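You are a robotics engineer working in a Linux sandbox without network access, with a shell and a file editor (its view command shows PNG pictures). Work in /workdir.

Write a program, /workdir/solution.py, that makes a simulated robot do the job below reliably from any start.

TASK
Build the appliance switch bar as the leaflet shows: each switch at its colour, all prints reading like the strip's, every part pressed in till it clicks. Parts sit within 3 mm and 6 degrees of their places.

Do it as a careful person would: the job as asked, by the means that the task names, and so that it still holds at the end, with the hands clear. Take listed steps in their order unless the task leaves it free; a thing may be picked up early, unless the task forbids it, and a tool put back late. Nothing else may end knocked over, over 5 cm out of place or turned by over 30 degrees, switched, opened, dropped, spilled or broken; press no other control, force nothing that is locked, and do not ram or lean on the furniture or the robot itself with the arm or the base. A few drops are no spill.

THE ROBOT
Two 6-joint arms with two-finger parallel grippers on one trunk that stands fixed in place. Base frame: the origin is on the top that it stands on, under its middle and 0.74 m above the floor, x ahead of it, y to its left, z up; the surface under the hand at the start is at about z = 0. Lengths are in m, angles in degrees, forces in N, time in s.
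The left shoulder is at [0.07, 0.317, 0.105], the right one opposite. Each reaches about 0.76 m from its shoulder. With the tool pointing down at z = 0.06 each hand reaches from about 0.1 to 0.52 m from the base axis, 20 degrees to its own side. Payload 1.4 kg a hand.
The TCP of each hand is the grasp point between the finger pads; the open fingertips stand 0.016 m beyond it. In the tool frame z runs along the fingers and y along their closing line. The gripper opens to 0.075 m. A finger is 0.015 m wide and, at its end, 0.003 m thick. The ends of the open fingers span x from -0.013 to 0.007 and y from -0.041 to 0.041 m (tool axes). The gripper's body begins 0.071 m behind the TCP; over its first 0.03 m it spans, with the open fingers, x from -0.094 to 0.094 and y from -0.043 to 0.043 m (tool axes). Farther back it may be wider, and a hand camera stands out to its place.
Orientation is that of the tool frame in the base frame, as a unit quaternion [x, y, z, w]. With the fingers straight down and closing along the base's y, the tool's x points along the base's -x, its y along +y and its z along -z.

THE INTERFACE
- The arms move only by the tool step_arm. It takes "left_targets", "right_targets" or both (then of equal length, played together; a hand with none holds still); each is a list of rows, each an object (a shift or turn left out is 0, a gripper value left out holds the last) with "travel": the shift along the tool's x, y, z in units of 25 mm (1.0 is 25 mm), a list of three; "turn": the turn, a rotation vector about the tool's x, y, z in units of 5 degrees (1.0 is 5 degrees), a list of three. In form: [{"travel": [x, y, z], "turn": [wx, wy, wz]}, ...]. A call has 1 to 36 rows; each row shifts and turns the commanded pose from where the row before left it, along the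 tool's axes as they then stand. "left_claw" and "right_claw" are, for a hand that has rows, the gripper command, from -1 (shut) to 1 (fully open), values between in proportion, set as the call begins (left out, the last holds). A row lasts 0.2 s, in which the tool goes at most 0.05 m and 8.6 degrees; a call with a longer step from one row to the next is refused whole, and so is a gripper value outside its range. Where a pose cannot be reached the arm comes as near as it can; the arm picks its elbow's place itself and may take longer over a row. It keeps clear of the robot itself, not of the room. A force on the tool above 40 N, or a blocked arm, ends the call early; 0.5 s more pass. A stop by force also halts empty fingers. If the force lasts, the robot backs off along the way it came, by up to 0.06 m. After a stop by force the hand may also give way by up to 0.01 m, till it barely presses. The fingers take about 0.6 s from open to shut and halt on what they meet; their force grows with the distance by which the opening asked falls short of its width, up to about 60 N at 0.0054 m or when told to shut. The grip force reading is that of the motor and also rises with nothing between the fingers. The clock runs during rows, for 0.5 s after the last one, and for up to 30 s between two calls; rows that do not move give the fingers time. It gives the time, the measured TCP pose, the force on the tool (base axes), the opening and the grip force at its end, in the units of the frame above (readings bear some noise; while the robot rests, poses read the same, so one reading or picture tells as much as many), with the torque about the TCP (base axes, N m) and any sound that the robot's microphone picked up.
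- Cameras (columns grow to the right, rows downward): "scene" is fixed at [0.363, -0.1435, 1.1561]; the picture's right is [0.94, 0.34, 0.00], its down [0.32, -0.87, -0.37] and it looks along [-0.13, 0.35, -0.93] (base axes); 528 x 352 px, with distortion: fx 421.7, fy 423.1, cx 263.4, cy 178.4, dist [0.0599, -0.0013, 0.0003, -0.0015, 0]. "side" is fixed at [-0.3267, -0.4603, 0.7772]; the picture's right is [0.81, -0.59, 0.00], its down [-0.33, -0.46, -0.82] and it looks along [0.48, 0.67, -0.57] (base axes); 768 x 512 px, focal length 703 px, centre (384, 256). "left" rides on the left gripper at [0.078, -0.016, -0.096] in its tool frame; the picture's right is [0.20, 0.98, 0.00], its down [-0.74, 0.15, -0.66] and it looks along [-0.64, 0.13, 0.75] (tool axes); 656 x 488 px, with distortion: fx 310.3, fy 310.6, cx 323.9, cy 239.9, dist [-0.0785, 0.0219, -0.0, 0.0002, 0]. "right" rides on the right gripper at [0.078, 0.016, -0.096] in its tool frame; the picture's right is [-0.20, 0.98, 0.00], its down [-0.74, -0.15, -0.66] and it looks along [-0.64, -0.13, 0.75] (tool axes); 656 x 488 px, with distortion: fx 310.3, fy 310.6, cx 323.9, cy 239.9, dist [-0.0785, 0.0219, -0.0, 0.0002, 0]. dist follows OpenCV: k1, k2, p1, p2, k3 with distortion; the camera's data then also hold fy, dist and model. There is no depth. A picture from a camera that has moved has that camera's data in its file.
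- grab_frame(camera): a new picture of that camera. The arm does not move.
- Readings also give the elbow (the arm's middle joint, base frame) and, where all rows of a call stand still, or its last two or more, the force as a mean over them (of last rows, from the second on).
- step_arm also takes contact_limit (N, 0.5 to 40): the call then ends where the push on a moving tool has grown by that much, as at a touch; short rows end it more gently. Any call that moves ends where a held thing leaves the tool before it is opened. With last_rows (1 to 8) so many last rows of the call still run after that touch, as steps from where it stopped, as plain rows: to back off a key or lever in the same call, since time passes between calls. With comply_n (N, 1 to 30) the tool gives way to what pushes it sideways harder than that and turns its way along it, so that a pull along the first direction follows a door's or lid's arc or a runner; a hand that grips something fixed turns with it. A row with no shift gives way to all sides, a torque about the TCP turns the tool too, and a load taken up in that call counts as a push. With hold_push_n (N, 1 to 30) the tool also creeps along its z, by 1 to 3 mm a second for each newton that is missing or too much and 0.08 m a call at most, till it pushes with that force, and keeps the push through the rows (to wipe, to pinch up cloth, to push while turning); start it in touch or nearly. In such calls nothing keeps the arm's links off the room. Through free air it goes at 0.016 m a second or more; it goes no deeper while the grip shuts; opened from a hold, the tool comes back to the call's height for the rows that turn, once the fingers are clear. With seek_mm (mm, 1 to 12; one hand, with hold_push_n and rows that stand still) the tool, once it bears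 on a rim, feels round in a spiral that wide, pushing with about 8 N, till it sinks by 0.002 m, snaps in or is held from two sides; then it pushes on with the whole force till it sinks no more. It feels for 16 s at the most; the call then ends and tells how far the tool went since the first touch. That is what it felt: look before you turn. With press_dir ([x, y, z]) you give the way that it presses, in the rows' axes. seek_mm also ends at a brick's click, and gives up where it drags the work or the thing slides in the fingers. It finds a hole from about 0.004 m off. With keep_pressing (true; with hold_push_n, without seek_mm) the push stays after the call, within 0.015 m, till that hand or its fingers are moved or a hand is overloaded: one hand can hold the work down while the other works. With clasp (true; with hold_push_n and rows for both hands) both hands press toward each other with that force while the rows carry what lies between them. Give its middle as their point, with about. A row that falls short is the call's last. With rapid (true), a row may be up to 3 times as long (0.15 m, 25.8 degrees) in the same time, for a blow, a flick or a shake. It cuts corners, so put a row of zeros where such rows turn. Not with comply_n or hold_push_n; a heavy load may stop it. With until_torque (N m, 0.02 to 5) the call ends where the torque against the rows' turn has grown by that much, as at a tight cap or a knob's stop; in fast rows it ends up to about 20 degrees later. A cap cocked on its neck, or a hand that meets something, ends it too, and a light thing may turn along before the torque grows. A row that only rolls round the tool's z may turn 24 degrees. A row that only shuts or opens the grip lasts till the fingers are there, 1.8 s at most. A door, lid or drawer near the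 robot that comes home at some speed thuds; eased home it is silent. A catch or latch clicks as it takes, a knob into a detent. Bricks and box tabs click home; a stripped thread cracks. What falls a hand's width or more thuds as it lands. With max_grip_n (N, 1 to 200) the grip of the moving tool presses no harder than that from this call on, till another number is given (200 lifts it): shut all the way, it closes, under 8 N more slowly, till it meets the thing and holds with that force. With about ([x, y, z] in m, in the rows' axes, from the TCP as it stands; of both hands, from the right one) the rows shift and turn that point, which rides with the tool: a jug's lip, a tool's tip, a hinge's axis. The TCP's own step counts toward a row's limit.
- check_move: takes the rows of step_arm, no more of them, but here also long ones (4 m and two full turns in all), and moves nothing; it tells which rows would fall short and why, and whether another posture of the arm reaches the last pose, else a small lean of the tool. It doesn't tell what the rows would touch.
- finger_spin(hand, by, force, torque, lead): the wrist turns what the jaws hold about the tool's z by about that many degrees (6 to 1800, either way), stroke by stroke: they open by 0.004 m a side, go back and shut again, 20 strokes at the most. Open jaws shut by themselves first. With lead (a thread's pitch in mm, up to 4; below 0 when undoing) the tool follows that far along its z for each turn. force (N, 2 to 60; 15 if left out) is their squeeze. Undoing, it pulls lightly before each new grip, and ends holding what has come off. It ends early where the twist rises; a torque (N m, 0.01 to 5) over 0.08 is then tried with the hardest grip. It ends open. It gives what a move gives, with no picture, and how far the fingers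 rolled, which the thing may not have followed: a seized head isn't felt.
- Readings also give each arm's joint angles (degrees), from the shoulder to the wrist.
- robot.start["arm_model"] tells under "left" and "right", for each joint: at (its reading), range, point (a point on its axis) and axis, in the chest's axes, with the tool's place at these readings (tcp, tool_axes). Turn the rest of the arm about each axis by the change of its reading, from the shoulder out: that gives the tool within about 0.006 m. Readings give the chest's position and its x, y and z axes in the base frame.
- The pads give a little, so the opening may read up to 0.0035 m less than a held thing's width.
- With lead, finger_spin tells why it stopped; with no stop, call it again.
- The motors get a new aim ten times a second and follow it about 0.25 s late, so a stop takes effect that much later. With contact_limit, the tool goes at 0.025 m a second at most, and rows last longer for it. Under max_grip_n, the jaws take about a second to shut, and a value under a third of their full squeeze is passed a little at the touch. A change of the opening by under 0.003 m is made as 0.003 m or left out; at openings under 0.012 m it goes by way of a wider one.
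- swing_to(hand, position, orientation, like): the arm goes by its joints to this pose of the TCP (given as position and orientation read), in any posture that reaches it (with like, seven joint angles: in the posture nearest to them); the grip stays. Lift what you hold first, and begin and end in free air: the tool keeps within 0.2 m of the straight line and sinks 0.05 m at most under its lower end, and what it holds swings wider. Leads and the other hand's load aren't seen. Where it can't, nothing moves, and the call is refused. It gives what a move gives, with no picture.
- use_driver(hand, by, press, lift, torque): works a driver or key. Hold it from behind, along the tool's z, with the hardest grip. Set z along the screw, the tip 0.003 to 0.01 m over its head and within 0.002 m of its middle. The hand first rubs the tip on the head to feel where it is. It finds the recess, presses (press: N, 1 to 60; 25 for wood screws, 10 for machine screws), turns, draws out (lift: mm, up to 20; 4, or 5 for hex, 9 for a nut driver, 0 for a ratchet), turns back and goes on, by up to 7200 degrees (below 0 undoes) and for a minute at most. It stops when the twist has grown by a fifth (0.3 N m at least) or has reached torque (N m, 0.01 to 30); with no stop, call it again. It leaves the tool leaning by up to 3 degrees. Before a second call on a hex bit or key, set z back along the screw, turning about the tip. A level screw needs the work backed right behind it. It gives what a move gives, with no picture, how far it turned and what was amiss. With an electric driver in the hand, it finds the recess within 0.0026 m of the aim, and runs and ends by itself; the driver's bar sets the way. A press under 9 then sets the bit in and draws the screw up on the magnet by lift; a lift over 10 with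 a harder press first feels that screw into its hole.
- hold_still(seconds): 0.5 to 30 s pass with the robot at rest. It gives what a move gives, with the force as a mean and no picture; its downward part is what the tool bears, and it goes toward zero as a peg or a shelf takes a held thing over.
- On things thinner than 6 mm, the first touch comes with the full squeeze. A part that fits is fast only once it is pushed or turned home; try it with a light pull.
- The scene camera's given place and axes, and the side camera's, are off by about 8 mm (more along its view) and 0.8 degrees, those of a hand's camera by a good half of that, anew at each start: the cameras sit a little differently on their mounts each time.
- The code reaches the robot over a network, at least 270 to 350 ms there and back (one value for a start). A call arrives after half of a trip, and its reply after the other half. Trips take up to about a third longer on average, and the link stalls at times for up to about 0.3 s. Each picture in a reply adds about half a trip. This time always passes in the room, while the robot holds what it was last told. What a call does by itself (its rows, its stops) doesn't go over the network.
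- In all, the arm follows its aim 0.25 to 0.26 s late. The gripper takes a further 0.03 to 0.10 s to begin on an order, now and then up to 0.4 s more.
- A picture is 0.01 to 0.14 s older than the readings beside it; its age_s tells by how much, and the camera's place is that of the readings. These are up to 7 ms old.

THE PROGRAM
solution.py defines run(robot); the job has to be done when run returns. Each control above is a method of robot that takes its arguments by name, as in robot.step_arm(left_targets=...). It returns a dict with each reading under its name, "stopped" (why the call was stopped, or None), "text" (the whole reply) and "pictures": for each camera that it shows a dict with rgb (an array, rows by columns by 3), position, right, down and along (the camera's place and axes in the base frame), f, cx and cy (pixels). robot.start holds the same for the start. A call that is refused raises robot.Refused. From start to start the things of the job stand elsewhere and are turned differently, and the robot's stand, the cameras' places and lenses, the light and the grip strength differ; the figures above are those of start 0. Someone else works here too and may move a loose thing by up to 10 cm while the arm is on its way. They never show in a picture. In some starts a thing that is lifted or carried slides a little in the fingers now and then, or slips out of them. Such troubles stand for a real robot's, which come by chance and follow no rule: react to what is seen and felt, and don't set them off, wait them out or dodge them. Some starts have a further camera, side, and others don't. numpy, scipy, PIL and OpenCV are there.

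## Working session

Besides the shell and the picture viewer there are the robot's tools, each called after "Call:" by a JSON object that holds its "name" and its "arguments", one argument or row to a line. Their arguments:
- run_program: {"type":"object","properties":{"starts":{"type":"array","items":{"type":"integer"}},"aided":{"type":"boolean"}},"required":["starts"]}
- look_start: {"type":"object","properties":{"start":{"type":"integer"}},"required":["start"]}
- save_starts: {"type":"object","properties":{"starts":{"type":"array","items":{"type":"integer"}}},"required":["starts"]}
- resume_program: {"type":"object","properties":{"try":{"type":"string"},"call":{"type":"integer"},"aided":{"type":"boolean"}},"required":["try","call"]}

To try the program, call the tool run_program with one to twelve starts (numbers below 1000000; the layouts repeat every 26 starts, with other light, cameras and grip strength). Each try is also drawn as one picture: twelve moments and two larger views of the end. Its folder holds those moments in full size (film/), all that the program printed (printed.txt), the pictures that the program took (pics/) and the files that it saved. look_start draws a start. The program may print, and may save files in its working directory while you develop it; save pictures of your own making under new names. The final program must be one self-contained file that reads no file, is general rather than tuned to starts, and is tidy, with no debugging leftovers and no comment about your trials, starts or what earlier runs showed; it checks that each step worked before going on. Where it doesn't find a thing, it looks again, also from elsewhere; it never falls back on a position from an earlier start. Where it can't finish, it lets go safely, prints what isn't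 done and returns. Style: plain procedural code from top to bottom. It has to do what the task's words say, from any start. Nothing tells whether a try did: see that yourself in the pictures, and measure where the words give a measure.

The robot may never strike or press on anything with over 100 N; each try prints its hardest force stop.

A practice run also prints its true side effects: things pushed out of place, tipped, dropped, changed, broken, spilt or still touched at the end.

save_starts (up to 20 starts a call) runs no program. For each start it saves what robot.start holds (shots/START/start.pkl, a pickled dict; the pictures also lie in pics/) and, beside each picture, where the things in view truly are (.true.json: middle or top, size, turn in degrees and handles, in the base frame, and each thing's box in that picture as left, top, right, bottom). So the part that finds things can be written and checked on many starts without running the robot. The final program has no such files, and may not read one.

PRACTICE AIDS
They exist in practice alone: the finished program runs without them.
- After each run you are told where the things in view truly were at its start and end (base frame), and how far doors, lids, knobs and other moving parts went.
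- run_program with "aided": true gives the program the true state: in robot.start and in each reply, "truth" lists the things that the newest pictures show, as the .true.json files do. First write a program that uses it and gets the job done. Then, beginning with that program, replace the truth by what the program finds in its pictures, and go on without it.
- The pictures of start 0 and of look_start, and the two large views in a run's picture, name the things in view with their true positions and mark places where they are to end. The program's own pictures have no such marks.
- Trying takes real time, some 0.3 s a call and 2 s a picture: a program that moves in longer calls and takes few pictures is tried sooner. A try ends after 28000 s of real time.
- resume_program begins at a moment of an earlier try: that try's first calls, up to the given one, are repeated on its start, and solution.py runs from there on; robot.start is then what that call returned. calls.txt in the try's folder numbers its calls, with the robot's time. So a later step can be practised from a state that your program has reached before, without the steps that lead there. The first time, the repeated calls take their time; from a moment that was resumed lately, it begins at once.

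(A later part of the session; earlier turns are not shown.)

View /workdir/v/a.png

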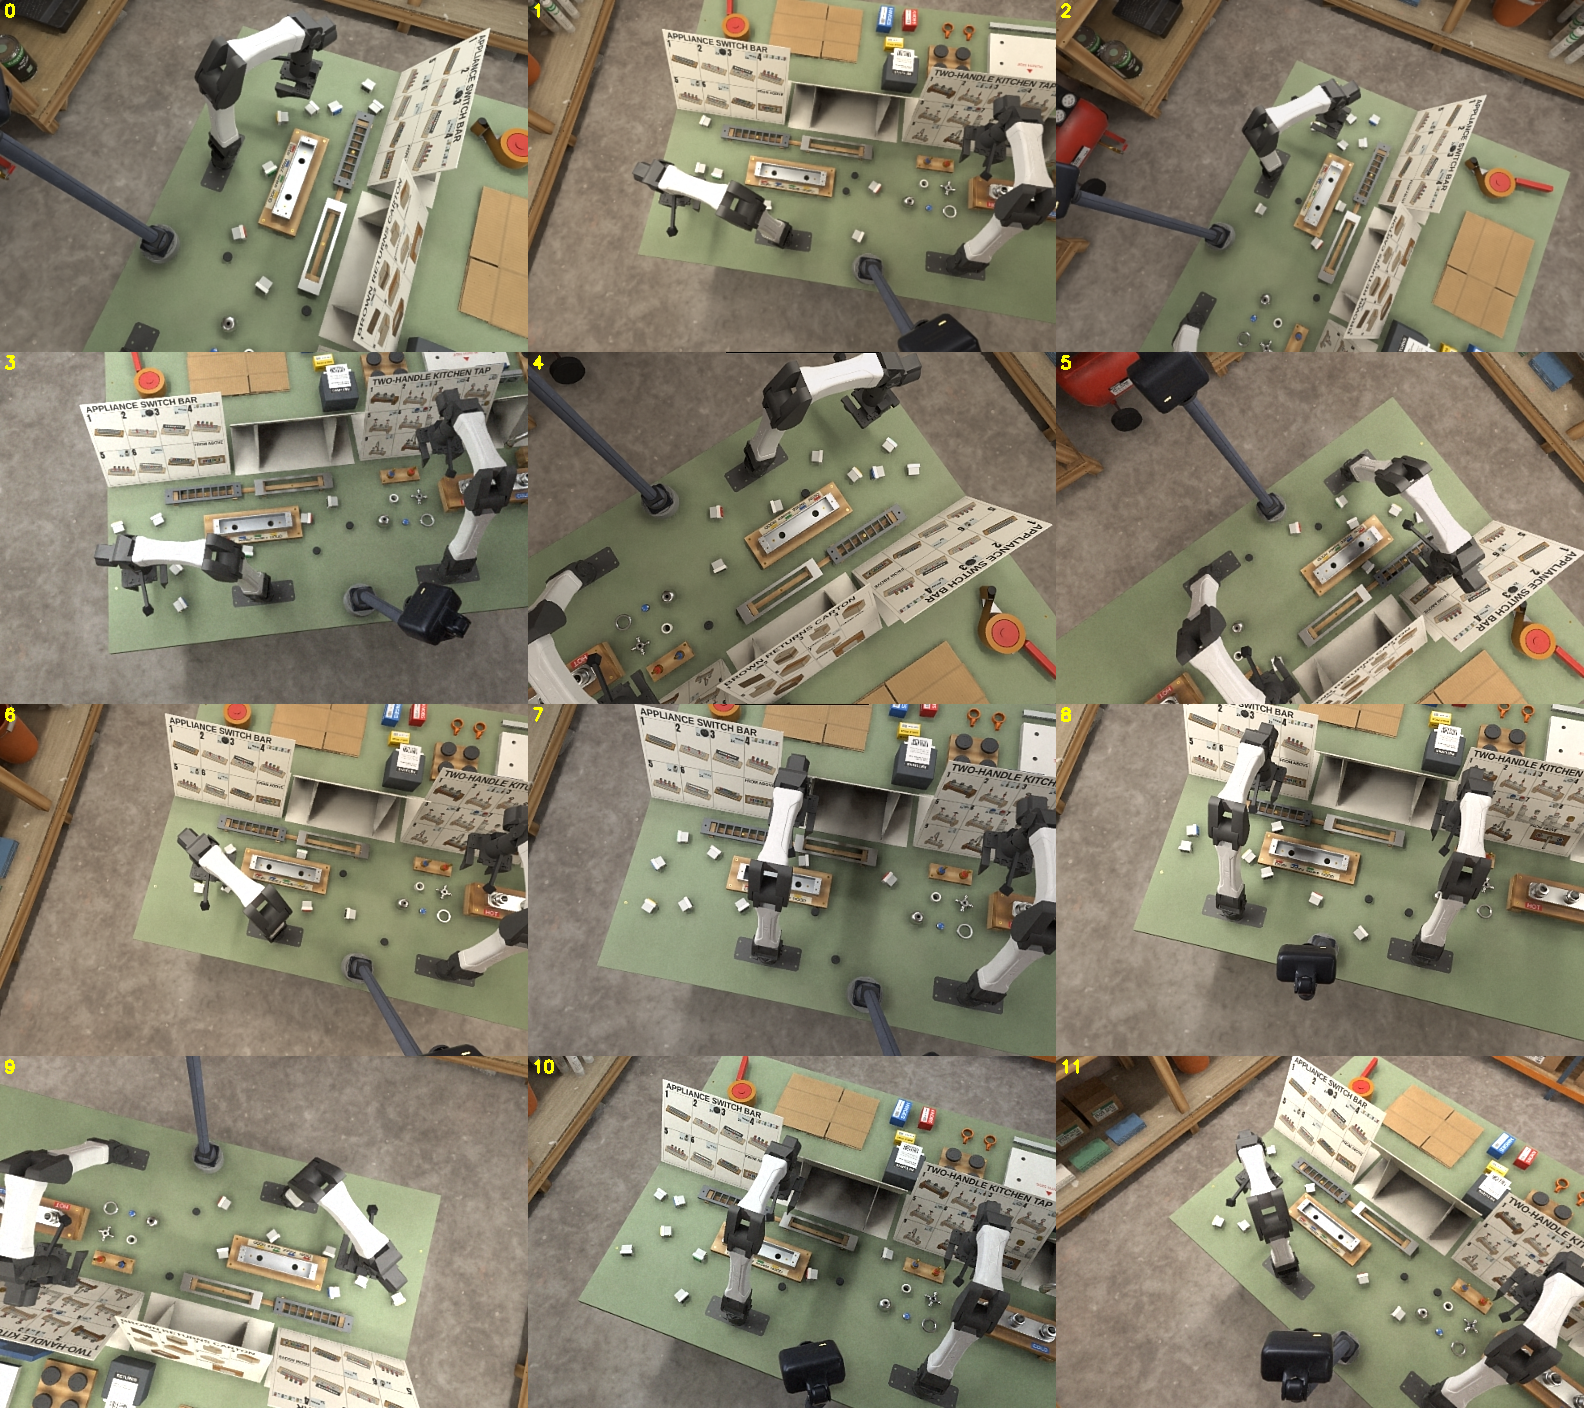

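View /workdir/v/c.png

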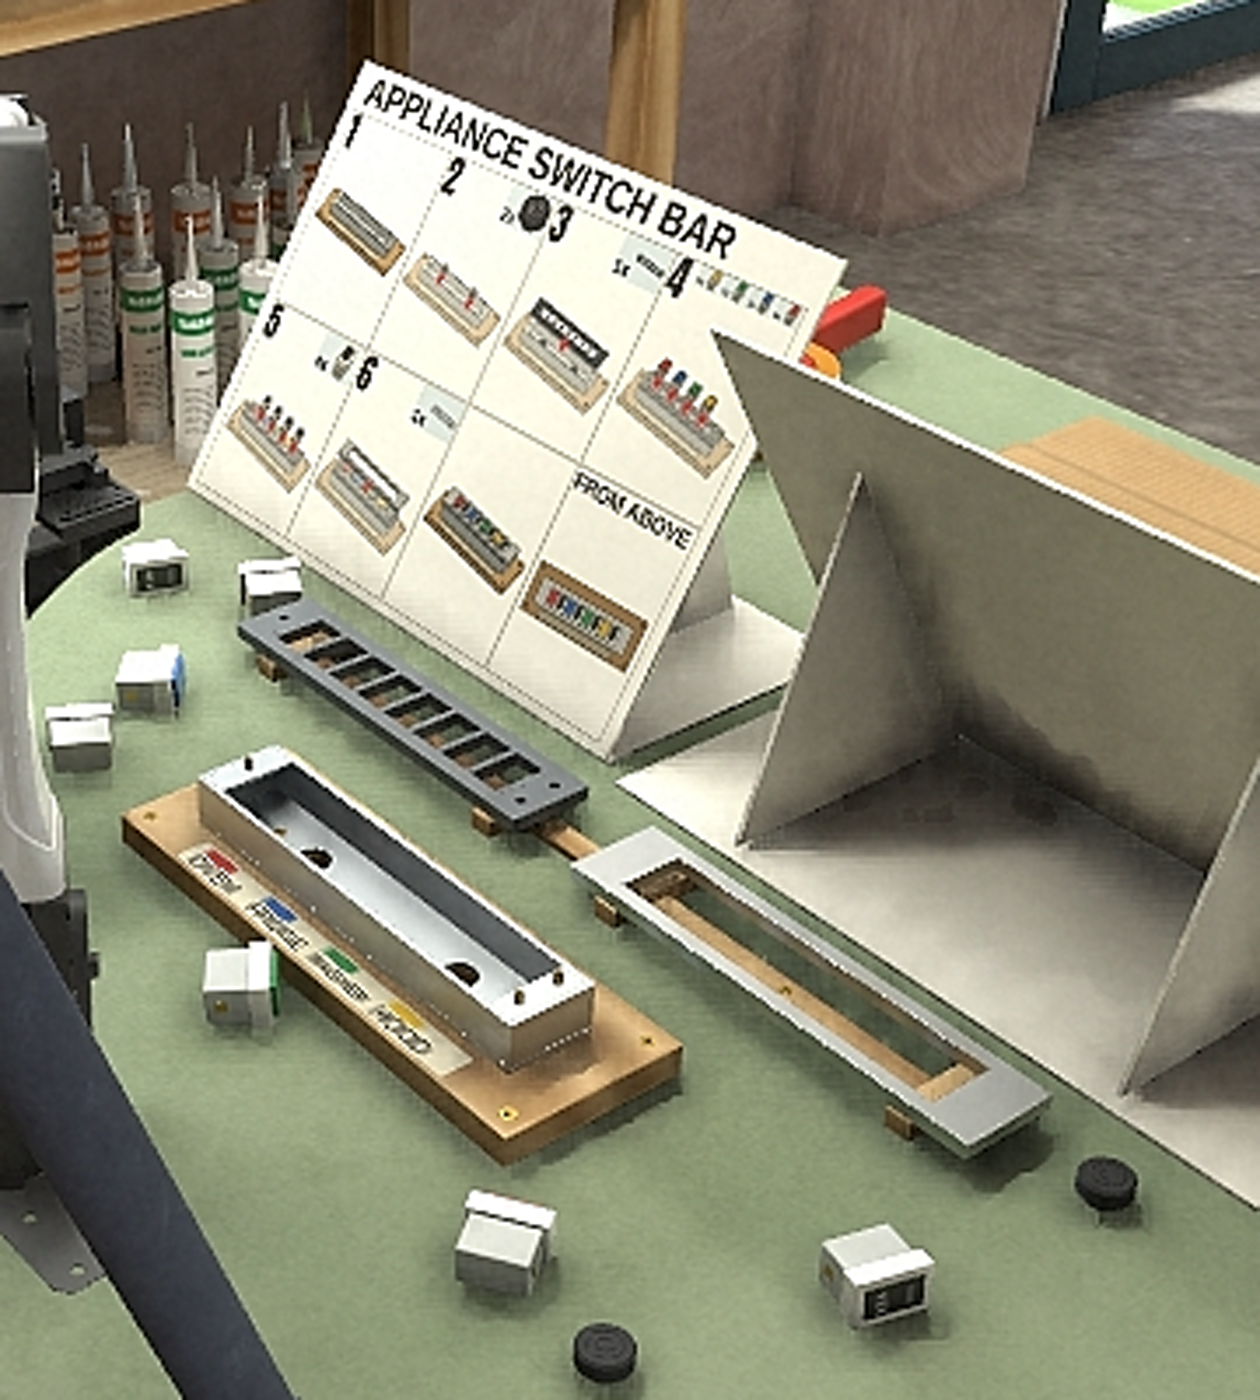

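```bash
cd /workdir; cat > tr.py <<'E'
import json,glob,pickle,numpy as np
def truth(s):
    T={}
    for f in glob.glob(f'shots/{s}/pics/*.true.json'):
        for t in json.load(open(f))['things']:
            T[(t['name'],tuple(t['centre']))]=t
    return list(T.values())
if __name__=='__main__':
  for s in range(26):
    d=pickle.load(open(f'shots/{s}/start.pkl','rb'))
    print('---',s,d['left_position'],d['right_position'],d['chest position'],list(d['pictures']))
    o=[]
    for t in sorted(truth(s),key=lambda t:t['name']):
        if any(k in t['name'] for k in ('module','grommet','grid','face')):
            o.append(f"{t['name'][:6]}({t['centre'][0]:.3f},{t['centre'][1]:.3f},{t['centre'][2]*1000:.0f} y{t['yaw']:.0f} t{t['tilt']})")
    print(' '.join(o))
E
python3 tr.py
```

```text
--- 0 [0.1617, 0.5412, 0.1272] [0.3968, -0.2958, 0.1246] [0.0001, -0.0, 0.1049] ['scene', 'right', 'left', 'side']
blue f(0.323,0.581,12 y138 t85) cable (0.185,0.033,8 y79 t0) cable (0.432,-0.024,8 y90 t0) clip-o(0.420,0.155,17 y-90 t0) fuse m(0.257,0.553,12 y-120 t85) fuse m(0.400,0.696,12 y71 t85) fuse m(0.306,-0.003,12 y74 t85) fuse m(0.442,0.626,12 y-115 t85) green (0.203,0.317,12 y142 t85) grid f(0.420,0.465,17 y-90 t0) red ov(0.191,0.104,12 y-147 t85) yellow(0.181,0.491,12 y23 t85)
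--- 1 [0.0863, 0.6398, 0.1237] [0.3968, -0.2952, 0.1248] [-0.0, -0.0, 0.1049] ['scene', 'right', 'left', 'side']
blue f(0.143,0.670,12 y-72 t85) cable (0.262,0.100,8 y-168 t0) cable (0.325,0.075,8 y-125 t0) clip-o(0.420,0.155,17 y-90 t0) fuse m(0.163,0.379,12 y7 t85) fuse m(0.208,0.509,12 y174 t85) fuse m(0.106,0.042,12 y71 t85) fuse m(0.263,0.642,12 y-89 t85) green (0.252,0.576,12 y-7 t85) grid f(0.420,0.465,17 y-90 t0) red ov(0.290,-0.001,12 y60 t85) yellow(0.449,0.665,12 y-102 t85)
--- 2 [0.1612, 0.542, 0.1277] [0.3956, -0.2961, 0.125] [0.0001, 0.0, 0.105] ['scene', 'right', 'left', 'side']
blue f(0.341,0.672,12 y82 t85) cable (0.419,-0.044,8 y18 t0) cable (0.204,0.244,8 y-14 t0) clip-o(0.420,0.155,17 y-90 t0) fuse m(0.254,0.635,12 y158 t85) fuse m(0.268,0.520,12 y73 t85) fuse m(0.089,0.153,12 y-4 t85) fuse m(0.338,0.562,12 y-152 t85) green (0.360,0.293,12 y-1 t85) grid f(0.420,0.465,17 y-90 t0) red ov(0.338,0.130,12 y166 t85) yellow(0.135,0.545,12 y-68 t85)
--- 3 [0.0872, 0.639, 0.1279] [0.3965, -0.2961, 0.1247] [0.0, -0.0001, 0.1048] ['scene', 'right', 'left', 'side']
blue f(0.051,0.562,12 y119 t85) cable (0.180,0.111,8 y8 t0) cable (0.254,-0.013,8 y10 t0) clip-o(0.420,0.155,17 y-90 t0) fuse m(0.175,0.661,12 y168 t85) fuse m(0.169,0.569,12 y130 t85) fuse m(0.341,0.033,12 y-93 t85) fuse m(0.342,0.622,12 y-158 t85) green (0.200,0.336,12 y-13 t85) grid f(0.420,0.465,17 y-90 t0) red ov(0.291,0.130,12 y80 t86) yellow(0.330,0.751,12 y-166 t85)
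--- 4 [0.0857, 0.6395, 0.1292] [0.3967, -0.2958, 0.1244] [0.0, 0.0002, 0.1049] ['scene', 'right', 'left', 'side']
blue f(0.282,0.601,12 y69 t85) cable (0.215,0.381,8 y-118 t0) cable (0.389,-0.072,8 y-177 t0) clip-o(0.420,0.155,17 y-90 t0) fuse m(0.334,0.696,12 y-30 t85) fuse m(0.201,0.284,12 y74 t85) fuse m(0.260,0.043,12 y173 t85) fuse m(0.140,0.473,12 y-128 t85) green (0.231,0.679,12 y-75 t85) grid f(0.420,0.465,17 y-90 t0) red ov(0.118,0.121,12 y-117 t85) yellow(0.250,0.537,12 y-83 t85)
--- 5 [0.3975, 0.2953, 0.1274] [0.3974, -0.2955, 0.1255] [-0.0, -0.0001, 0.105] ['scene', 'right', 'left', 'side']
blue f(0.211,0.454,12 y26 t85) cable (0.147,0.090,8 y-5 t0) cable (0.090,-0.164,8 y-85 t0) clip-o(0.420,-0.045,17 y-90 t0) fuse m(0.359,0.142,12 y-170 t87) fuse m(0.333,0.390,12 y63 t85) fuse m(0.426,-0.288,12 y74 t85) fuse m(0.210,0.193,12 y-10 t85) green (0.126,0.206,12 y88 t85) grid f(0.420,0.265,17 y-90 t0) red ov(0.103,0.022,12 y-117 t85) yellow(0.262,0.336,12 y-68 t85)
--- 6 [0.1618, 0.5422, 0.1276] [0.3924, -0.296, 0.1259] [-0.0001, 0.0001, 0.1051] ['scene', 'right', 'left', 'side']
blue f(0.191,0.418,12 y154 t85) cable (0.321,0.098,8 y-81 t0) cable (0.109,-0.083,8 y-51 t0) clip-o(0.420,0.155,17 y-90 t0) fuse m(0.320,0.526,12 y46 t85) fuse m(0.259,0.605,12 y-47 t85) fuse m(0.179,0.050,12 y-88 t85) fuse m(0.179,0.504,12 y-110 t85) green (0.360,0.262,12 y179 t85) grid f(0.420,0.465,17 y-90 t0) red ov(0.173,0.207,12 y10 t85) yellow(0.156,0.603,12 y-175 t85)
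--- 7 [0.3976, 0.2953, 0.1526] [0.3969, -0.2961, 0.1242] [-0.0001, -0.0, 0.1049] ['scene', 'right', 'left', 'side']
blue f(0.268,0.696,12 y-44 t85) cable (0.212,0.182,8 y98 t0) cable (0.082,0.097,8 y-16 t0) clip-o(0.420,0.155,17 y-90 t0) fuse m(0.337,0.533,12 y155 t85) fuse m(0.188,0.408,12 y46 t85) fuse m(0.366,0.247,12 y103 t85) fuse m(0.157,0.578,12 y134 t85) green (0.368,0.645,12 y-81 t85) grid f(0.420,0.465,17 y-90 t0) red ov(0.359,-0.028,12 y-122 t85) yellow(0.132,0.685,12 y159 t85)
--- 8 [0.3968, 0.2957, 0.1231] [0.3967, -0.2959, 0.1247] [-0.0, -0.0001, 0.105] ['scene', 'right', 'left', 'side']
blue f(0.286,0.506,12 y109 t85) cable (0.183,-0.241,8 y28 t0) cable (0.196,-0.108,8 y169 t0) clip-o(0.420,-0.045,17 y-90 t0) fuse m(0.202,0.231,12 y29 t85) fuse m(0.364,0.239,12 y30 t85) fuse m(0.081,-0.105,12 y143 t85) fuse m(0.228,0.511,12 y5 t85) green (0.241,0.381,12 y-94 t85) grid f(0.420,0.265,17 y-90 t0) red ov(0.155,0.057,12 y167 t85) yellow(0.242,0.303,12 y-119 t85)
--- 9 [0.1619, 0.5405, 0.1231] [0.3964, -0.2956, 0.1239] [0.0001, -0.0001, 0.105] ['scene', 'right', 'left', 'side']
blue f(0.332,0.513,12 y110 t85) cable (0.187,0.005,8 y-140 t0) cable (0.416,-0.024,8 y-14 t0) clip-o(0.420,0.155,17 y-90 t0) fuse m(0.203,0.276,12 y-129 t85) fuse m(0.277,0.592,12 y167 t85) fuse m(0.298,0.129,12 y21 t85) fuse m(0.208,0.470,12 y174 t85) green (0.090,0.486,12 y33 t85) grid f(0.420,0.465,17 y-90 t0) red ov(0.137,0.090,12 y72 t85) yellow(0.302,0.719,12 y-141 t85)
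--- 10 [0.3921, 0.2953, 0.145] [0.3965, -0.2959, 0.1242] [0.0, -0.0001, 0.1051] ['scene', 'right', 'left', 'side']
blue f(0.357,0.646,12 y-50 t85) cable (0.280,0.032,8 y-111 t0) cable (0.196,0.202,8 y-129 t0) clip-o(0.420,0.155,17 y-90 t0) fuse m(0.357,0.718,12 y165 t85) fuse m(0.053,0.487,12 y68 t85) fuse m(0.424,-0.086,12 y-86 t85) fuse m(0.131,0.723,12 y24 t85) green (0.199,0.494,12 y-7 t85) grid f(0.420,0.465,17 y-90 t0) red ov(0.267,0.125,12 y-75 t85) yellow(0.236,0.636,12 y-64 t85)
--- 11 [0.1616, 0.5417, 0.1332] [0.3975, -0.296, 0.1258] [0.0002, 0.0002, 0.1049] ['scene', 'right', 'left', 'side']
blue f(0.310,0.601,12 y63 t85) cable (0.351,-0.124,8 y-108 t0) cable (0.321,-0.008,8 y-79 t0) clip-o(0.420,0.155,17 y-90 t0) fuse m(0.391,0.702,12 y146 t85) fuse m(0.088,0.546,12 y-8 t85) fuse m(0.203,-0.067,12 y-92 t85) fuse m(0.131,0.387,12 y-63 t85) green (0.365,0.470,12 y-128 t85) grid f(0.420,0.465,17 y-90 t0) red ov(0.219,0.095,12 y-127 t85) yellow(0.036,0.628,12 y-68 t85)
--- 12 [0.3964, 0.295, 0.1383] [0.3966, -0.2957, 0.124] [-0.0, -0.0002, 0.1049] ['scene', 'right', 'left', 'side']
blue f(0.153,0.629,12 y-72 t85) cable (0.201,0.227,8 y150 t0) cable (0.272,-0.008,8 y-129 t0) clip-o(0.420,0.155,17 y-90 t0) fuse m(0.179,0.378,12 y-17 t85) fuse m(0.345,0.693,12 y-73 t85) fuse m(0.323,-0.070,12 y-96 t85) fuse m(0.100,0.700,12 y47 t85) green (0.318,0.545,12 y60 t85) grid f(0.420,0.465,17 y-90 t0) red ov(0.209,0.040,12 y20 t85) yellow(0.228,0.634,12 y-3 t85)
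--- 13 [0.1619, 0.5414, 0.1282] [0.3959, -0.2958, 0.1245] [-0.0, -0.0001, 0.105] ['scene', 'right', 'left', 'side']
blue f(0.288,0.535,12 y135 t85) cable (0.246,-0.063,8 y52 t0) cable (0.337,0.002,8 y-151 t0) clip-o(0.420,0.155,17 y-90 t0) fuse m(0.105,0.556,12 y-6 t85) fuse m(0.372,0.646,12 y-80 t85) fuse m(0.290,0.063,12 y-107 t85) fuse m(0.165,0.319,12 y-41 t85) green (0.359,0.493,12 y-13 t85) grid f(0.420,0.465,17 y-90 t0) red ov(0.202,0.155,12 y113 t85) yellow(0.229,0.730,12 y-177 t85)
--- 14 [0.3972, 0.295, 0.1207] [0.3961, -0.2956, 0.1242] [0.0, 0.0, 0.1051] ['scene', 'right', 'left', 'side']
blue f(0.223,0.477,12 y146 t85) cable (0.027,0.094,8 y-73 t0) cable (0.139,-0.019,8 y-61 t0) clip-o(0.370,0.005,17 y-90 t0) fuse m(0.098,0.488,12 y-155 t85) fuse m(0.278,0.341,12 y-172 t85) fuse m(0.317,0.089,12 y-18 t85) fuse m(0.035,0.565,12 y130 t85) green (0.157,0.303,12 y-46 t88) grid f(0.370,0.315,17 y-90 t0) red ov(0.281,-0.135,12 y142 t85) yellow(0.291,0.547,12 y-3 t85)
--- 15 [0.3961, 0.2958, 0.1208] [0.3978, -0.2956, 0.1241] [-0.0, 0.0, 0.1049] ['scene', 'right', 'left', 'side']
blue f(0.211,0.503,12 y-143 t85) cable (0.228,-0.212,8 y-10 t0) cable (0.212,-0.131,8 y-151 t0) clip-o(0.370,0.005,17 y-90 t0) fuse m(0.311,0.143,12 y-5 t85) fuse m(0.127,0.526,12 y84 t85) fuse m(0.122,-0.076,12 y-6 t85) fuse m(0.104,0.428,12 y-148 t85) green (0.067,0.535,12 y3 t85) grid f(0.370,0.315,17 y-90 t0) red ov(0.157,0.050,12 y24 t85) yellow(0.324,0.551,12 y64 t85)
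--- 16 [0.3954, 0.2955, 0.1389] [0.3965, -0.2961, 0.1246] [-0.0, 0.0, 0.1052] ['scene', 'right', 'left', 'side']
blue f(0.275,0.573,12 y180 t85) cable (0.145,0.230,8 y62 t0) cable (0.211,0.227,8 y52 t0) clip-o(0.420,0.155,17 y-90 t0) fuse m(0.166,0.442,12 y-179 t85) fuse m(0.183,0.633,12 y93 t85) fuse m(0.435,-0.030,12 y-170 t85) fuse m(0.285,0.750,12 y108 t85) green (0.394,0.688,12 y-106 t85) grid f(0.420,0.465,17 y-90 t0) red ov(0.084,0.062,12 y78 t85) yellow(0.189,0.542,12 y-128 t85)
--- 17 [0.3948, 0.2954, 0.1218] [0.3974, -0.2959, 0.1251] [0.0001, 0.0001, 0.105] ['scene', 'right', 'left', 'side']
blue f(0.294,0.294,12 y23 t85) cable (0.415,-0.299,8 y-47 t0) cable (0.191,-0.089,8 y111 t0) clip-o(0.419,-0.050,17 y-91 t0) fuse m(0.144,0.218,12 y-156 t85) fuse m(0.135,0.134,12 y82 t85) fuse m(0.279,-0.072,12 y174 t85) fuse m(0.262,0.466,12 y89 t85) green (0.167,0.305,12 y-98 t85) grid f(0.420,0.265,17 y-90 t0) red ov(0.339,-0.287,12 y-149 t85) yellow(0.428,0.530,12 y-71 t85)
--- 18 [0.1614, 0.5416, 0.1358] [0.3985, -0.2951, 0.1242] [-0.0001, 0.0001, 0.105] ['scene', 'right', 'left', 'side']
blue f(0.337,0.606,12 y158 t85) cable (0.269,-0.035,8 y-57 t0) cable (0.327,0.089,8 y-161 t0) clip-o(0.420,0.155,17 y-90 t0) fuse m(0.139,0.472,12 y46 t85) fuse m(0.414,0.669,12 y-2 t85) fuse m(0.363,-0.077,12 y57 t85) fuse m(0.251,0.592,12 y48 t85) green (0.284,0.686,12 y-102 t85) grid f(0.420,0.465,17 y-90 t0) red ov(0.259,0.082,12 y168 t85) yellow(0.275,0.517,12 y30 t85)
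--- 19 [0.3966, 0.2951, 0.1371] [0.3972, -0.2955, 0.1241] [-0.0002, 0.0, 0.1051] ['scene', 'right', 'left', 'side']
blue f(0.206,0.314,12 y167 t85) cable (0.169,0.238,8 y169 t0) cable (0.286,0.030,8 y-85 t0) clip-o(0.420,0.155,17 y-90 t0) fuse m(0.236,0.532,12 y59 t85) fuse m(0.135,0.621,12 y-3 t85) fuse m(0.255,0.109,12 y-18 t85) fuse m(0.306,0.563,12 y75 t85) green (0.280,0.702,12 y-45 t85) grid f(0.420,0.465,17 y-90 t0) red ov(0.343,-0.048,12 y-95 t85) yellow(0.039,0.613,12 y172 t85)
--- 20 [0.0867, 0.6392, 0.1237] [0.398, -0.2957, 0.1246] [-0.0001, -0.0, 0.1051] ['scene', 'right', 'left', 'side']
blue f(0.125,0.661,12 y-62 t85) cable (0.217,0.251,8 y15 t0) cable (0.172,0.136,8 y107 t0) clip-o(0.420,0.155,17 y-90 t0) fuse m(0.324,0.612,12 y-177 t85) fuse m(0.209,0.656,12 y-14 t85) fuse m(0.281,0.022,12 y-135 t85) fuse m(0.372,0.706,12 y-8 t85) green (0.262,0.719,12 y98 t85) grid f(0.420,0.465,17 y-90 t0) red ov(0.362,0.298,12 y177 t85) yellow(0.224,0.526,12 y-2 t85)
--- 21 [0.1617, 0.5419, 0.1271] [0.3964, -0.2962, 0.1247] [0.0002, -0.0001, 0.105] ['scene', 'right', 'left', 'side']
blue f(0.182,0.367,12 y-112 t85) cable (0.357,0.342,8 y-57 t0) cable (0.179,0.218,8 y100 t0) clip-o(0.420,0.155,17 y-90 t0) fuse m(0.278,0.509,12 y-80 t85) fuse m(0.294,0.716,12 y121 t85) fuse m(0.311,0.044,12 y179 t85) fuse m(0.287,0.587,12 y-139 t85) green (0.057,0.649,12 y59 t85) grid f(0.420,0.465,17 y-90 t0) red ov(0.379,-0.122,12 y13 t85) yellow(0.121,0.474,12 y-107 t85)
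--- 22 [0.086, 0.6396, 0.1234] [0.397, -0.2959, 0.1245] [-0.0002, 0.0001, 0.105] ['scene', 'right', 'left', 'side']
blue f(0.218,0.551,12 y-37 t85) cable (0.213,0.157,8 y-133 t0) cable (0.413,-0.035,8 y-36 t0) clip-o(0.420,0.155,17 y-90 t0) fuse m(0.305,0.608,12 y-124 t85) fuse m(0.370,0.717,12 y-154 t85) fuse m(0.077,0.075,12 y-150 t85) fuse m(0.142,0.313,12 y105 t85) green (0.301,0.514,12 y152 t85) grid f(0.423,0.472,17 y-90 t0) red ov(0.271,-0.011,12 y-136 t85) yellow(0.221,0.655,12 y-133 t85)
--- 23 [0.1616, 0.5424, 0.128] [0.3965, -0.2959, 0.1246] [0.0, 0.0001, 0.1051] ['scene', 'right', 'left', 'side']
blue f(0.156,0.263,12 y30 t85) cable (0.130,0.156,8 y106 t0) cable (0.208,0.163,8 y-177 t0) clip-o(0.421,0.156,17 y-90 t0) fuse m(0.311,0.548,12 y-12 t85) fuse m(0.211,0.453,12 y-83 t85) fuse m(0.286,0.071,12 y-97 t85) fuse m(0.139,0.576,12 y-169 t85) green (0.198,0.353,12 y-84 t85) grid f(0.420,0.465,17 y-90 t0) red ov(0.200,0.039,12 y72 t85) yellow(0.358,0.693,12 y-165 t85)
--- 24 [0.1631, 0.5414, 0.1209] [0.3969, -0.2959, 0.1243] [0.0, -0.0001, 0.105] ['scene', 'right', 'left', 'side']
blue f(0.149,0.295,12 y1 t85) cable (0.298,0.060,8 y-101 t0) cable (0.186,0.153,8 y-163 t0) clip-o(0.420,0.155,17 y-90 t0) fuse m(0.057,0.494,12 y-155 t85) fuse m(0.133,0.407,12 y-166 t85) fuse m(0.126,-0.081,12 y10 t85) fuse m(0.315,0.648,12 y19 t85) green (0.362,0.427,12 y-165 t85) grid f(0.420,0.465,17 y-90 t0) red ov(0.146,0.052,12 y70 t85) yellow(0.295,0.541,12 y-76 t85)
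--- 25 [0.3959, 0.2952, 0.1365] [0.3969, -0.2955, 0.1241] [0.0, 0.0, 0.1048] ['scene', 'right', 'left', 'side']
blue f(0.208,0.424,12 y-170 t85) cable (0.089,0.043,8 y158 t0) cable (0.236,0.063,8 y12 t0) clip-o(0.420,0.155,17 y-90 t0) fuse m(0.428,0.650,12 y-129 t85) fuse m(0.239,0.739,12 y49 t85) fuse m(0.305,0.016,12 y-86 t85) fuse m(0.314,0.620,12 y7 t85) green (0.251,0.642,12 y155 t85) grid f(0.420,0.465,17 y-90 t0) red ov(0.310,-0.063,12 y-121 t85) yellow(0.371,0.766,12 y147 t85)
```

View /workdir/v/b.png

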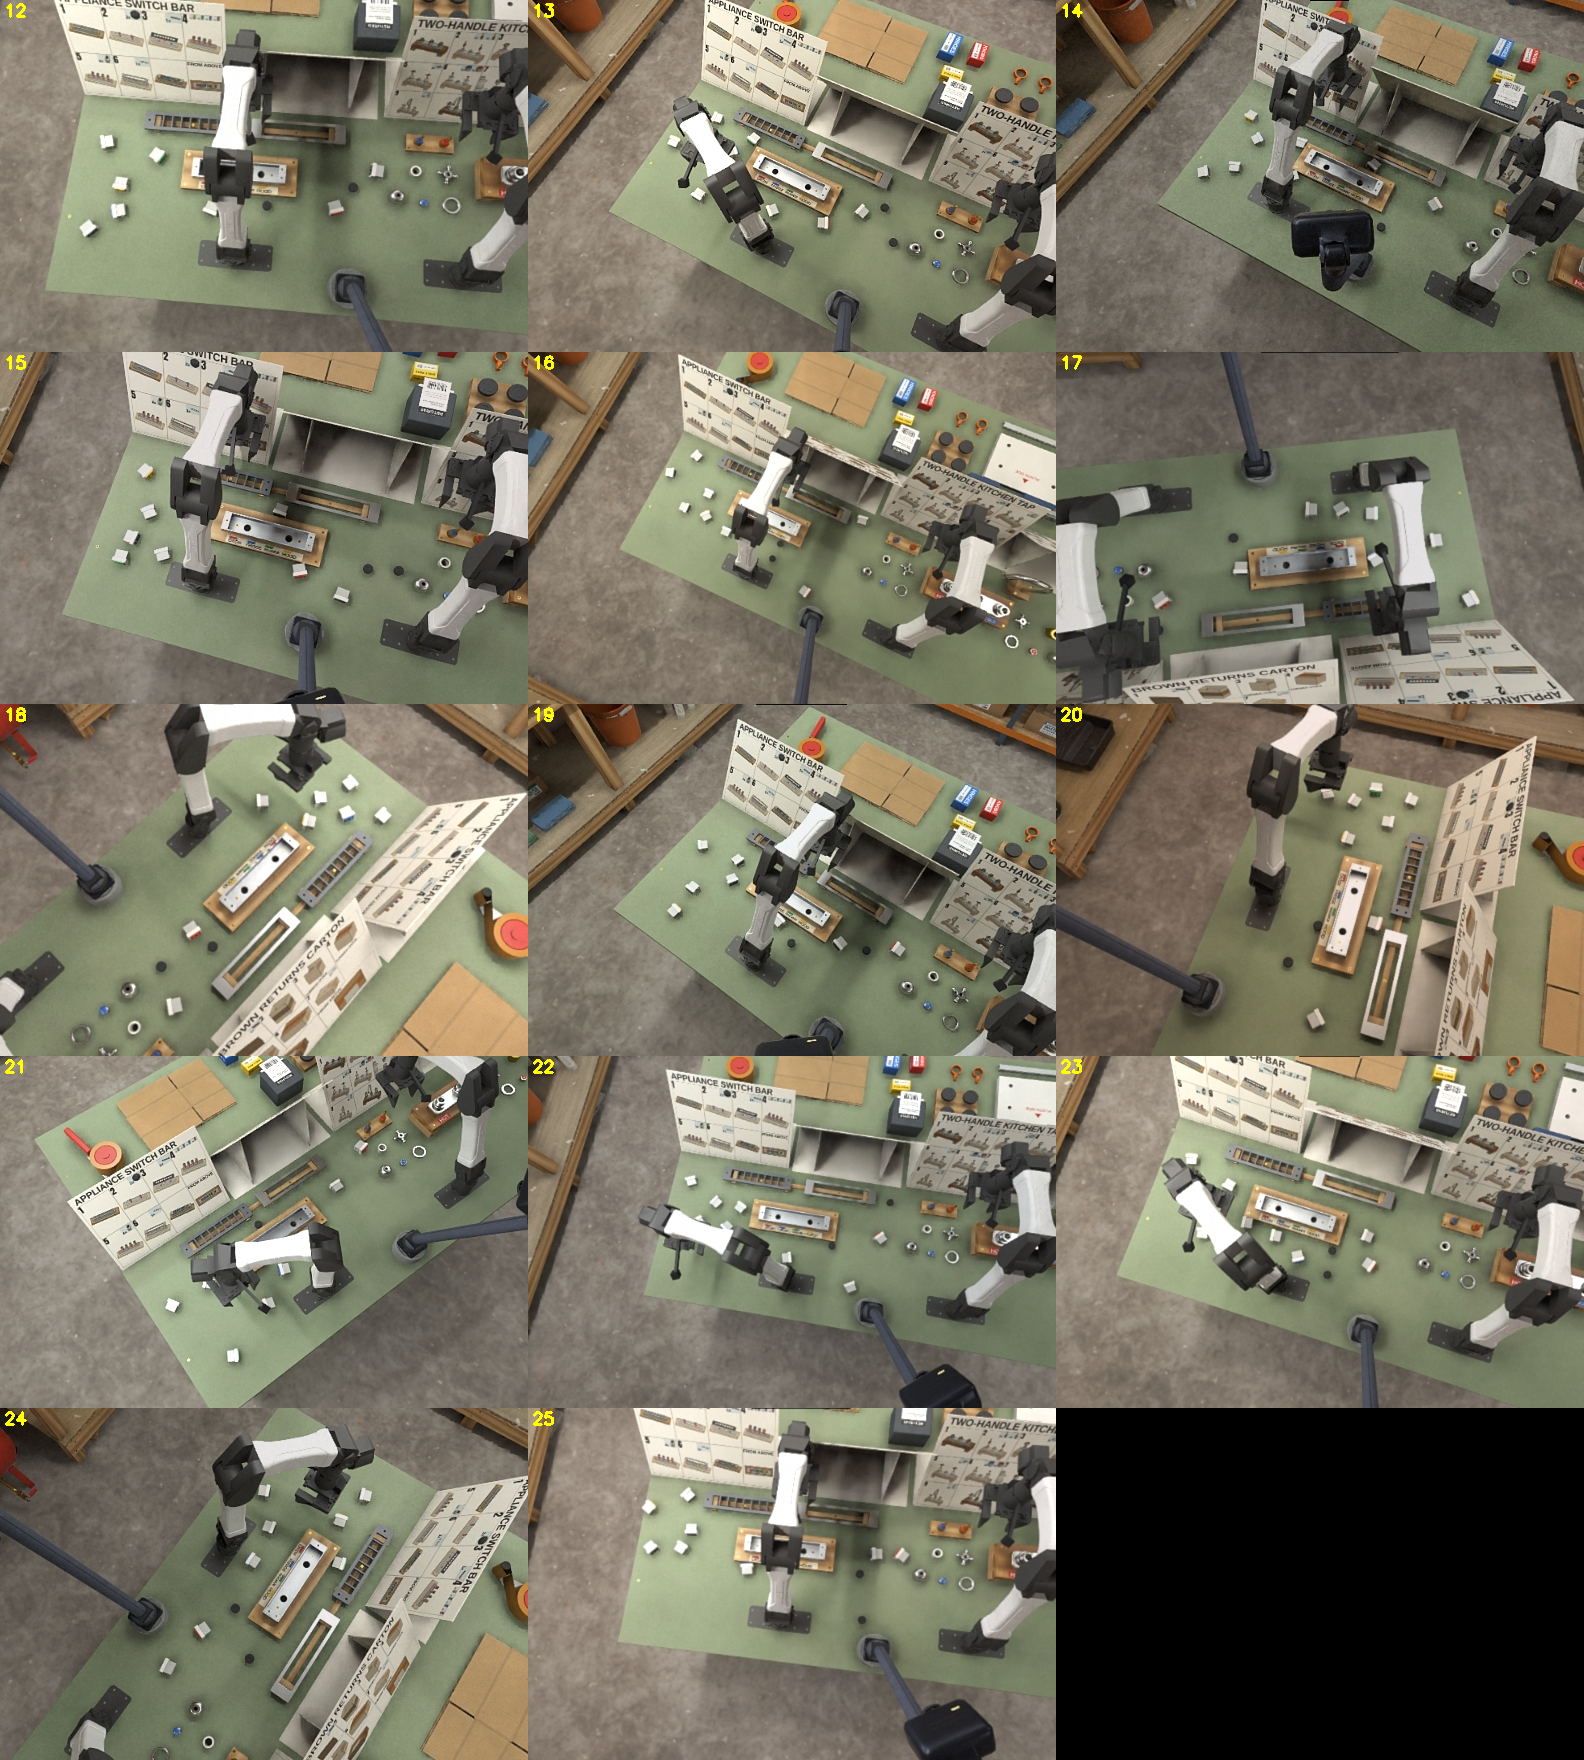

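```bash
cd /workdir; cat > kin0.py <<'E'
import numpy as np, cv2, time, pickle
from scipy.spatial.transform import Rotation as Rot
def rv(v): return Rot.from_rotvec(v).as_matrix()
def Rx(a): return rv([np.radians(a),0,0])
def Ry(a): return rv([0,np.radians(a),0])
def Rz(a): return rv([0,0,np.radians(a)])
DOWN=np.diag([-1.,1,-1])
IDX=[0,1,3,4,5,6]
class Arm:
    def __init__(s,start,hand):
        m=start['arm_model'][hand]; s.at=np.array(m['at'])[IDX]; s.rng=np.array(m['range'])[IDX]
        c=np.array(start['chest position'])
        s.pt=np.array(m['point'])[IDX]+c; s.ax=np.array(m['axis'])[IDX]; s.ax/=np.linalg.norm(s.ax,axis=1)[:,None]
        s.p=np.array(m['tcp'])+c; s.R=Rot.from_matrix(np.array(m['tool_axes']).T).as_matrix()
    def fk(s,q,full=False):
        R=np.eye(3); t=np.zeros(3); P=[];A=[]
        for i in range(6):
            P.append(R@s.pt[i]+t); A.append(R@s.ax[i])
            Ri=rv(s.ax[i]*np.radians(q[i]-s.at[i])); t=t+R@(s.pt[i]-Ri@s.pt[i]); R=R@Ri
        p=R@s.p+t; R=R@s.R
        return (p,R,np.array(P),np.array(A)) if full else (p,R)
    def ik(s,p,R,q0):
        q=np.array(q0,float)
        for it in range(60):
            pp,RR,P,A=s.fk(q,True)
            e=np.r_[p-pp,0.2*Rot.from_matrix(R@RR.T).as_rotvec()]
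            if np.linalg.norm(e)<1e-5: break
            J=np.r_[np.cross(A,pp-P).T,0.2*A.T]
            d=np.degrees(np.linalg.solve(J.T@J+1e-5*np.eye(6),J.T@e)); d*=min(1,25/np.abs(d).max())
            q=np.clip(q+d,s.rng[:,0],s.rng[:,1])
        return q,np.linalg.norm(e)
def pose(r,h): return np.array(r[h+'_position']),Rot.from_quat(r[h+'_orientation']).as_matrix()
E
cat > e1.py <<'E'
def run(robot):
    log=[]
    st={'r':robot.start}
    def note(tag,r,t0):
        print(tag,'t',r.get('time'),'real %.2f'%(time.time()-t0),'stop',r.get('stopped'),list(r.get('pictures',{}) or {}),r.get('left_position'),r.get('left_joint angles'),r.get('left_contact_force'))
        log.append((tag,r))
    def swing(p,R,tag):
        t0=time.time()
        try: r=robot.swing_to(hand='left',position=list(map(float,p)),orientation=list(map(float,Rot.from_matrix(R).as_quat())))
        except robot.Refused as e:
            print('refused',tag,e); return
        note(tag,r,t0); pp,RR=pose(r,'left'); print('   err',np.round((pp-p)*1000,1),np.round(np.degrees(Rot.from_matrix(RR@R.T).as_rotvec()),1))
        t0=time.time(); r=robot.grab_frame(camera='left'); note(tag+'pic',r,t0)
        return r
    t0=time.time(); r=robot.step_arm(left_targets=[{'travel':[0,0,-1]}]*3); note('up',r,t0); print(r['text'])
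    t0=time.time(); r=robot.step_arm(left_targets=[{'travel':[0,0,0]}]*3); note('still',r,t0); print(r['text'])
    t0=time.time(); r=robot.step_arm(left_targets=[{'travel':[0,0,0]}]*3); note('still',r,t0)
    t0=time.time(); r=robot.hold_still(seconds=0.5); note('hold',r,t0); print(r['text'])
    r=swing([0.40,0.50,0.20],Ry(-20)@DOWN,'leaf1'); print(r['text'])
    swing([0.42,0.42,0.15],Ry(-20)@DOWN,'leaf2')
    swing([0.42,0.60,0.15],Ry(-20)@DOWN,'leaf3')
    swing([0.43,0.42,0.07],Ry(-10)@DOWN,'leaf4')
    swing([0.33,0.31,0.16],Ry(25)@DOWN,'box1')
    swing([0.30,0.31,0.08],Ry(0)@DOWN,'box2')
    swing([0.30,0.40,0.08],Ry(10)@DOWN,'box3')
    swing([0.30,0.22,0.08],Ry(10)@DOWN,'box4')
    swing([0.42,0.465,0.06],Ry(10)@DOWN,'grid')
    swing([0.42,0.155,0.06],Ry(10)@DOWN,'plate')
    swing([0.32,0.0,0.05],Rz(-40)@DOWN,'fuse')
    swing([0.2,0.1,0.05],Rz(-40)@DOWN,'red')
    r=robot.grab_frame(camera='side'); log.append(('side',r))
    r=robot.grab_frame(camera='right'); log.append(('right',r))
    pickle.dump(log,open('log.pkl','wb'))
E
cat kin0.py e1.py > solution.py
```

```text
(no output)
```

Call:
{"name": "run_program", "arguments": {
  "starts": [0],
  "aided": true
}}

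```text
start 0: the program ran to its end; ended at 28 s after 29 calls; force stops 0; side effects: returns carton leaflet was pushed out of place; picture: runs/003_start0/film.png
truly, at the start (base frame, m): cable grommet middle [0.185, 0.033, 0.008], turned 79.0 degrees; cable grommet middle [0.432, -0.024, 0.008], turned 90.0 degrees; grid frame middle [0.42, 0.465, 0.017], turned -90.0 degrees; red oven switch module middle [0.191, 0.104, 0.012], turned -147.0 degrees; blue fridge switch module middle [0.323, 0.581, 0.012], turned 138.0 degrees; green washer switch module middle [0.203, 0.317, 0.012], turned 142.0 degrees; yellow hood switch module middle [0.181, 0.491, 0.012], turned 23.0 degrees; fuse module middle [0.257, 0.553, 0.012], turned -120.0 degrees; fuse module middle [0.4, 0.696, 0.012], turned 71.0 degrees; fuse module middle [0.306, -0.003, 0.012], turned 74.0 degrees; fuse module middle [0.442, 0.626, 0.012], turned -115.0 degrees; clip-on face plate middle [0.42, 0.155, 0.017], turned -90.0 degrees; red tap valve middle [0.415, -0.25, 0.035], turned -90.0 degrees; cross handle middle [0.33, -0.265, 0.007], turned -100.0 degrees; blue tap valve middle [0.415, -0.18, 0.035], turned -90.0 degrees; spout bush middle [0.33, -0.175, 0.011], turned -90.0 degrees
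truly, at the end (base frame, m): cable grommet middle [0.185, 0.033, 0.008], turned 79.0 degrees; cable grommet middle [0.432, -0.024, 0.008], turned 90.0 degrees; grid frame middle [0.42, 0.465, 0.017], turned -90.0 degrees; red oven switch module middle [0.191, 0.104, 0.012], turned -147.0 degrees; blue fridge switch module middle [0.323, 0.581, 0.012], turned 138.0 degrees; green washer switch module middle [0.203, 0.317, 0.012], turned 142.0 degrees; yellow hood switch module middle [0.181, 0.491, 0.012], turned 23.0 degrees; fuse module middle [0.257, 0.553, 0.012], turned -120.0 degrees; fuse module middle [0.4, 0.696, 0.012], turned 71.0 degrees; fuse module middle [0.306, -0.003, 0.012], turned 74.0 degrees; fuse module middle [0.442, 0.626, 0.012], turned -115.0 degrees; clip-on face plate middle [0.42, 0.155, 0.017], turned -90.0 degrees; red tap valve middle [0.415, -0.25, 0.035], turned -90.0 degrees; cross handle middle [0.33, -0.265, 0.007], turned -100.0 degrees; blue tap valve middle [0.415, -0.18, 0.035], turned -90.0 degrees; spout bush middle [0.33, -0.175, 0.011], turned -90.0 degrees
[0.0, 0.0, 1.0]]
leaf1 t 6.9 real 0.56 stop None [] [0.3952, 0.5006, 0.2015] [-31.9, 22.5, 0.0, 59.3, 80.9, 80.0, -30.4] [-2.5, -1.7, -2.6]
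   err [-4.8  0.6  1.5] [0.5 0.1 0.1]
leaf1pic t None real 0.79 stop None ['left'] None None None
taken
leaf2 t 8.7 real 0.36 stop None [] [0.4215, 0.4212, 0.1494] [-19.5, 16.2, 0.0, 80.2, 65.0, 83.1, -18.5] [3.7, 1.2, 1.3]
   err [ 1.5  1.2 -0.6] [-0.4  0.2 -0.2]
leaf2pic t None real 0.67 stop None ['left'] None None None
leaf3 t 10.7 real 0.44 stop None [] [0.4196, 0.5993, 0.1542] [-40.8, 44.2, 0.0, 35.6, 84.3, 77.7, -39.2] [-5.3, -4.5, -2.7]
   err [-0.4 -0.7  4.2] [ 0.7 -0.   0. ]
leaf3pic t None real 0.82 stop None ['left'] None None None
leaf4 t 12.8 real 0.47 stop None [] [0.4315, 0.421, 0.0677] [-17.7, 27.7, 0.0, 82.1, 60.9, 86.3, -17.3] [3.5, 0.8, 1.6]
   err [ 1.5  1.  -2.3] [-0.8  0.1  0. ]
leaf4pic t None real 0.69 stop None ['left'] None None None
refused box1 it found no way there; nothing moved
box2 t 14.9 real 0.36 stop None [] [0.3026, 0.3097, 0.0792] [-2.1, 4.4, 0.0, 110.6, 65.2, 89.7, -2.2] [2.1, 0.6, 0.7]
   err [ 2.6 -0.3 -0.8] [-0.3  0.1 -0.1]
box2pic t None real 0.64 stop None ['left'] None None None
box3 t 16.6 real 0.35 stop None [] [0.2985, 0.3968, 0.081] [-17.5, 15.0, 0.0, 100.0, 74.0, 92.5, -17.2] [-4.2, -1.0, -0.2]
   err [-1.5 -3.2  1. ] [-0.3 -0.6  0.1]
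box3pic t None real 0.76 stop None ['left'] None None None
box4 t 18.5 real 0.40 stop None [] [0.3033, 0.2218, 0.0781] [14.0, 15.5, 0.0, 100.1, 74.0, 87.9, 13.8] [2.1, -0.2, 0.1]
   err [ 3.3  1.8 -1.9] [ 0.3 -0.1 -0. ]
box4pic t None real 0.60 stop None ['left'] None None None
grid t 20.6 real 0.57 stop None [] [0.4188, 0.4635, 0.0617] [-20.8, 48.0, 0.0, 53.3, 86.8, 93.4, -20.2] [-5.6, -1.9, -0.6]
   err [-1.2 -1.5  1.7] [ 0.4 -1.2  0.3]
gridpic t None real 0.66 stop None ['left'] None None None
plate t 22.5 real 0.55 stop None [] [0.4195, 0.1523, 0.056] [19.0, 48.4, 0.0, 54.3, 87.0, 86.8, 17.8] [4.5, -1.3, 0.3]
   err [-0.5 -2.7 -4. ] [ 0.   0.2 -0.9]
platepic t None real 0.76 stop None ['left'] None None None
fuse t 24.6 real 0.74 stop None [] [0.3188, -0.003, 0.0458] [48.3, 40.6, 0.0, 67.6, 72.1, 89.4, 8.6] [2.5, -3.4, 0.9]
   err [-1.2 -3.  -4.2] [-0.1  0.7  0.3]
fusepic t None real 0.61 stop None ['left'] None None None
red t 26.7 real 0.67 stop None [] [0.2003, 0.0987, 0.0488] [52.5, 6.5, 0.0, 115.4, 58.5, 89.5, 12.7] [1.0, -1.7, 0.4]
   err [ 0.3 -1.3 -1.2] [-0.   0.6  0.2]
redpic t None real 0.63 stop None ['left'] None None None
```

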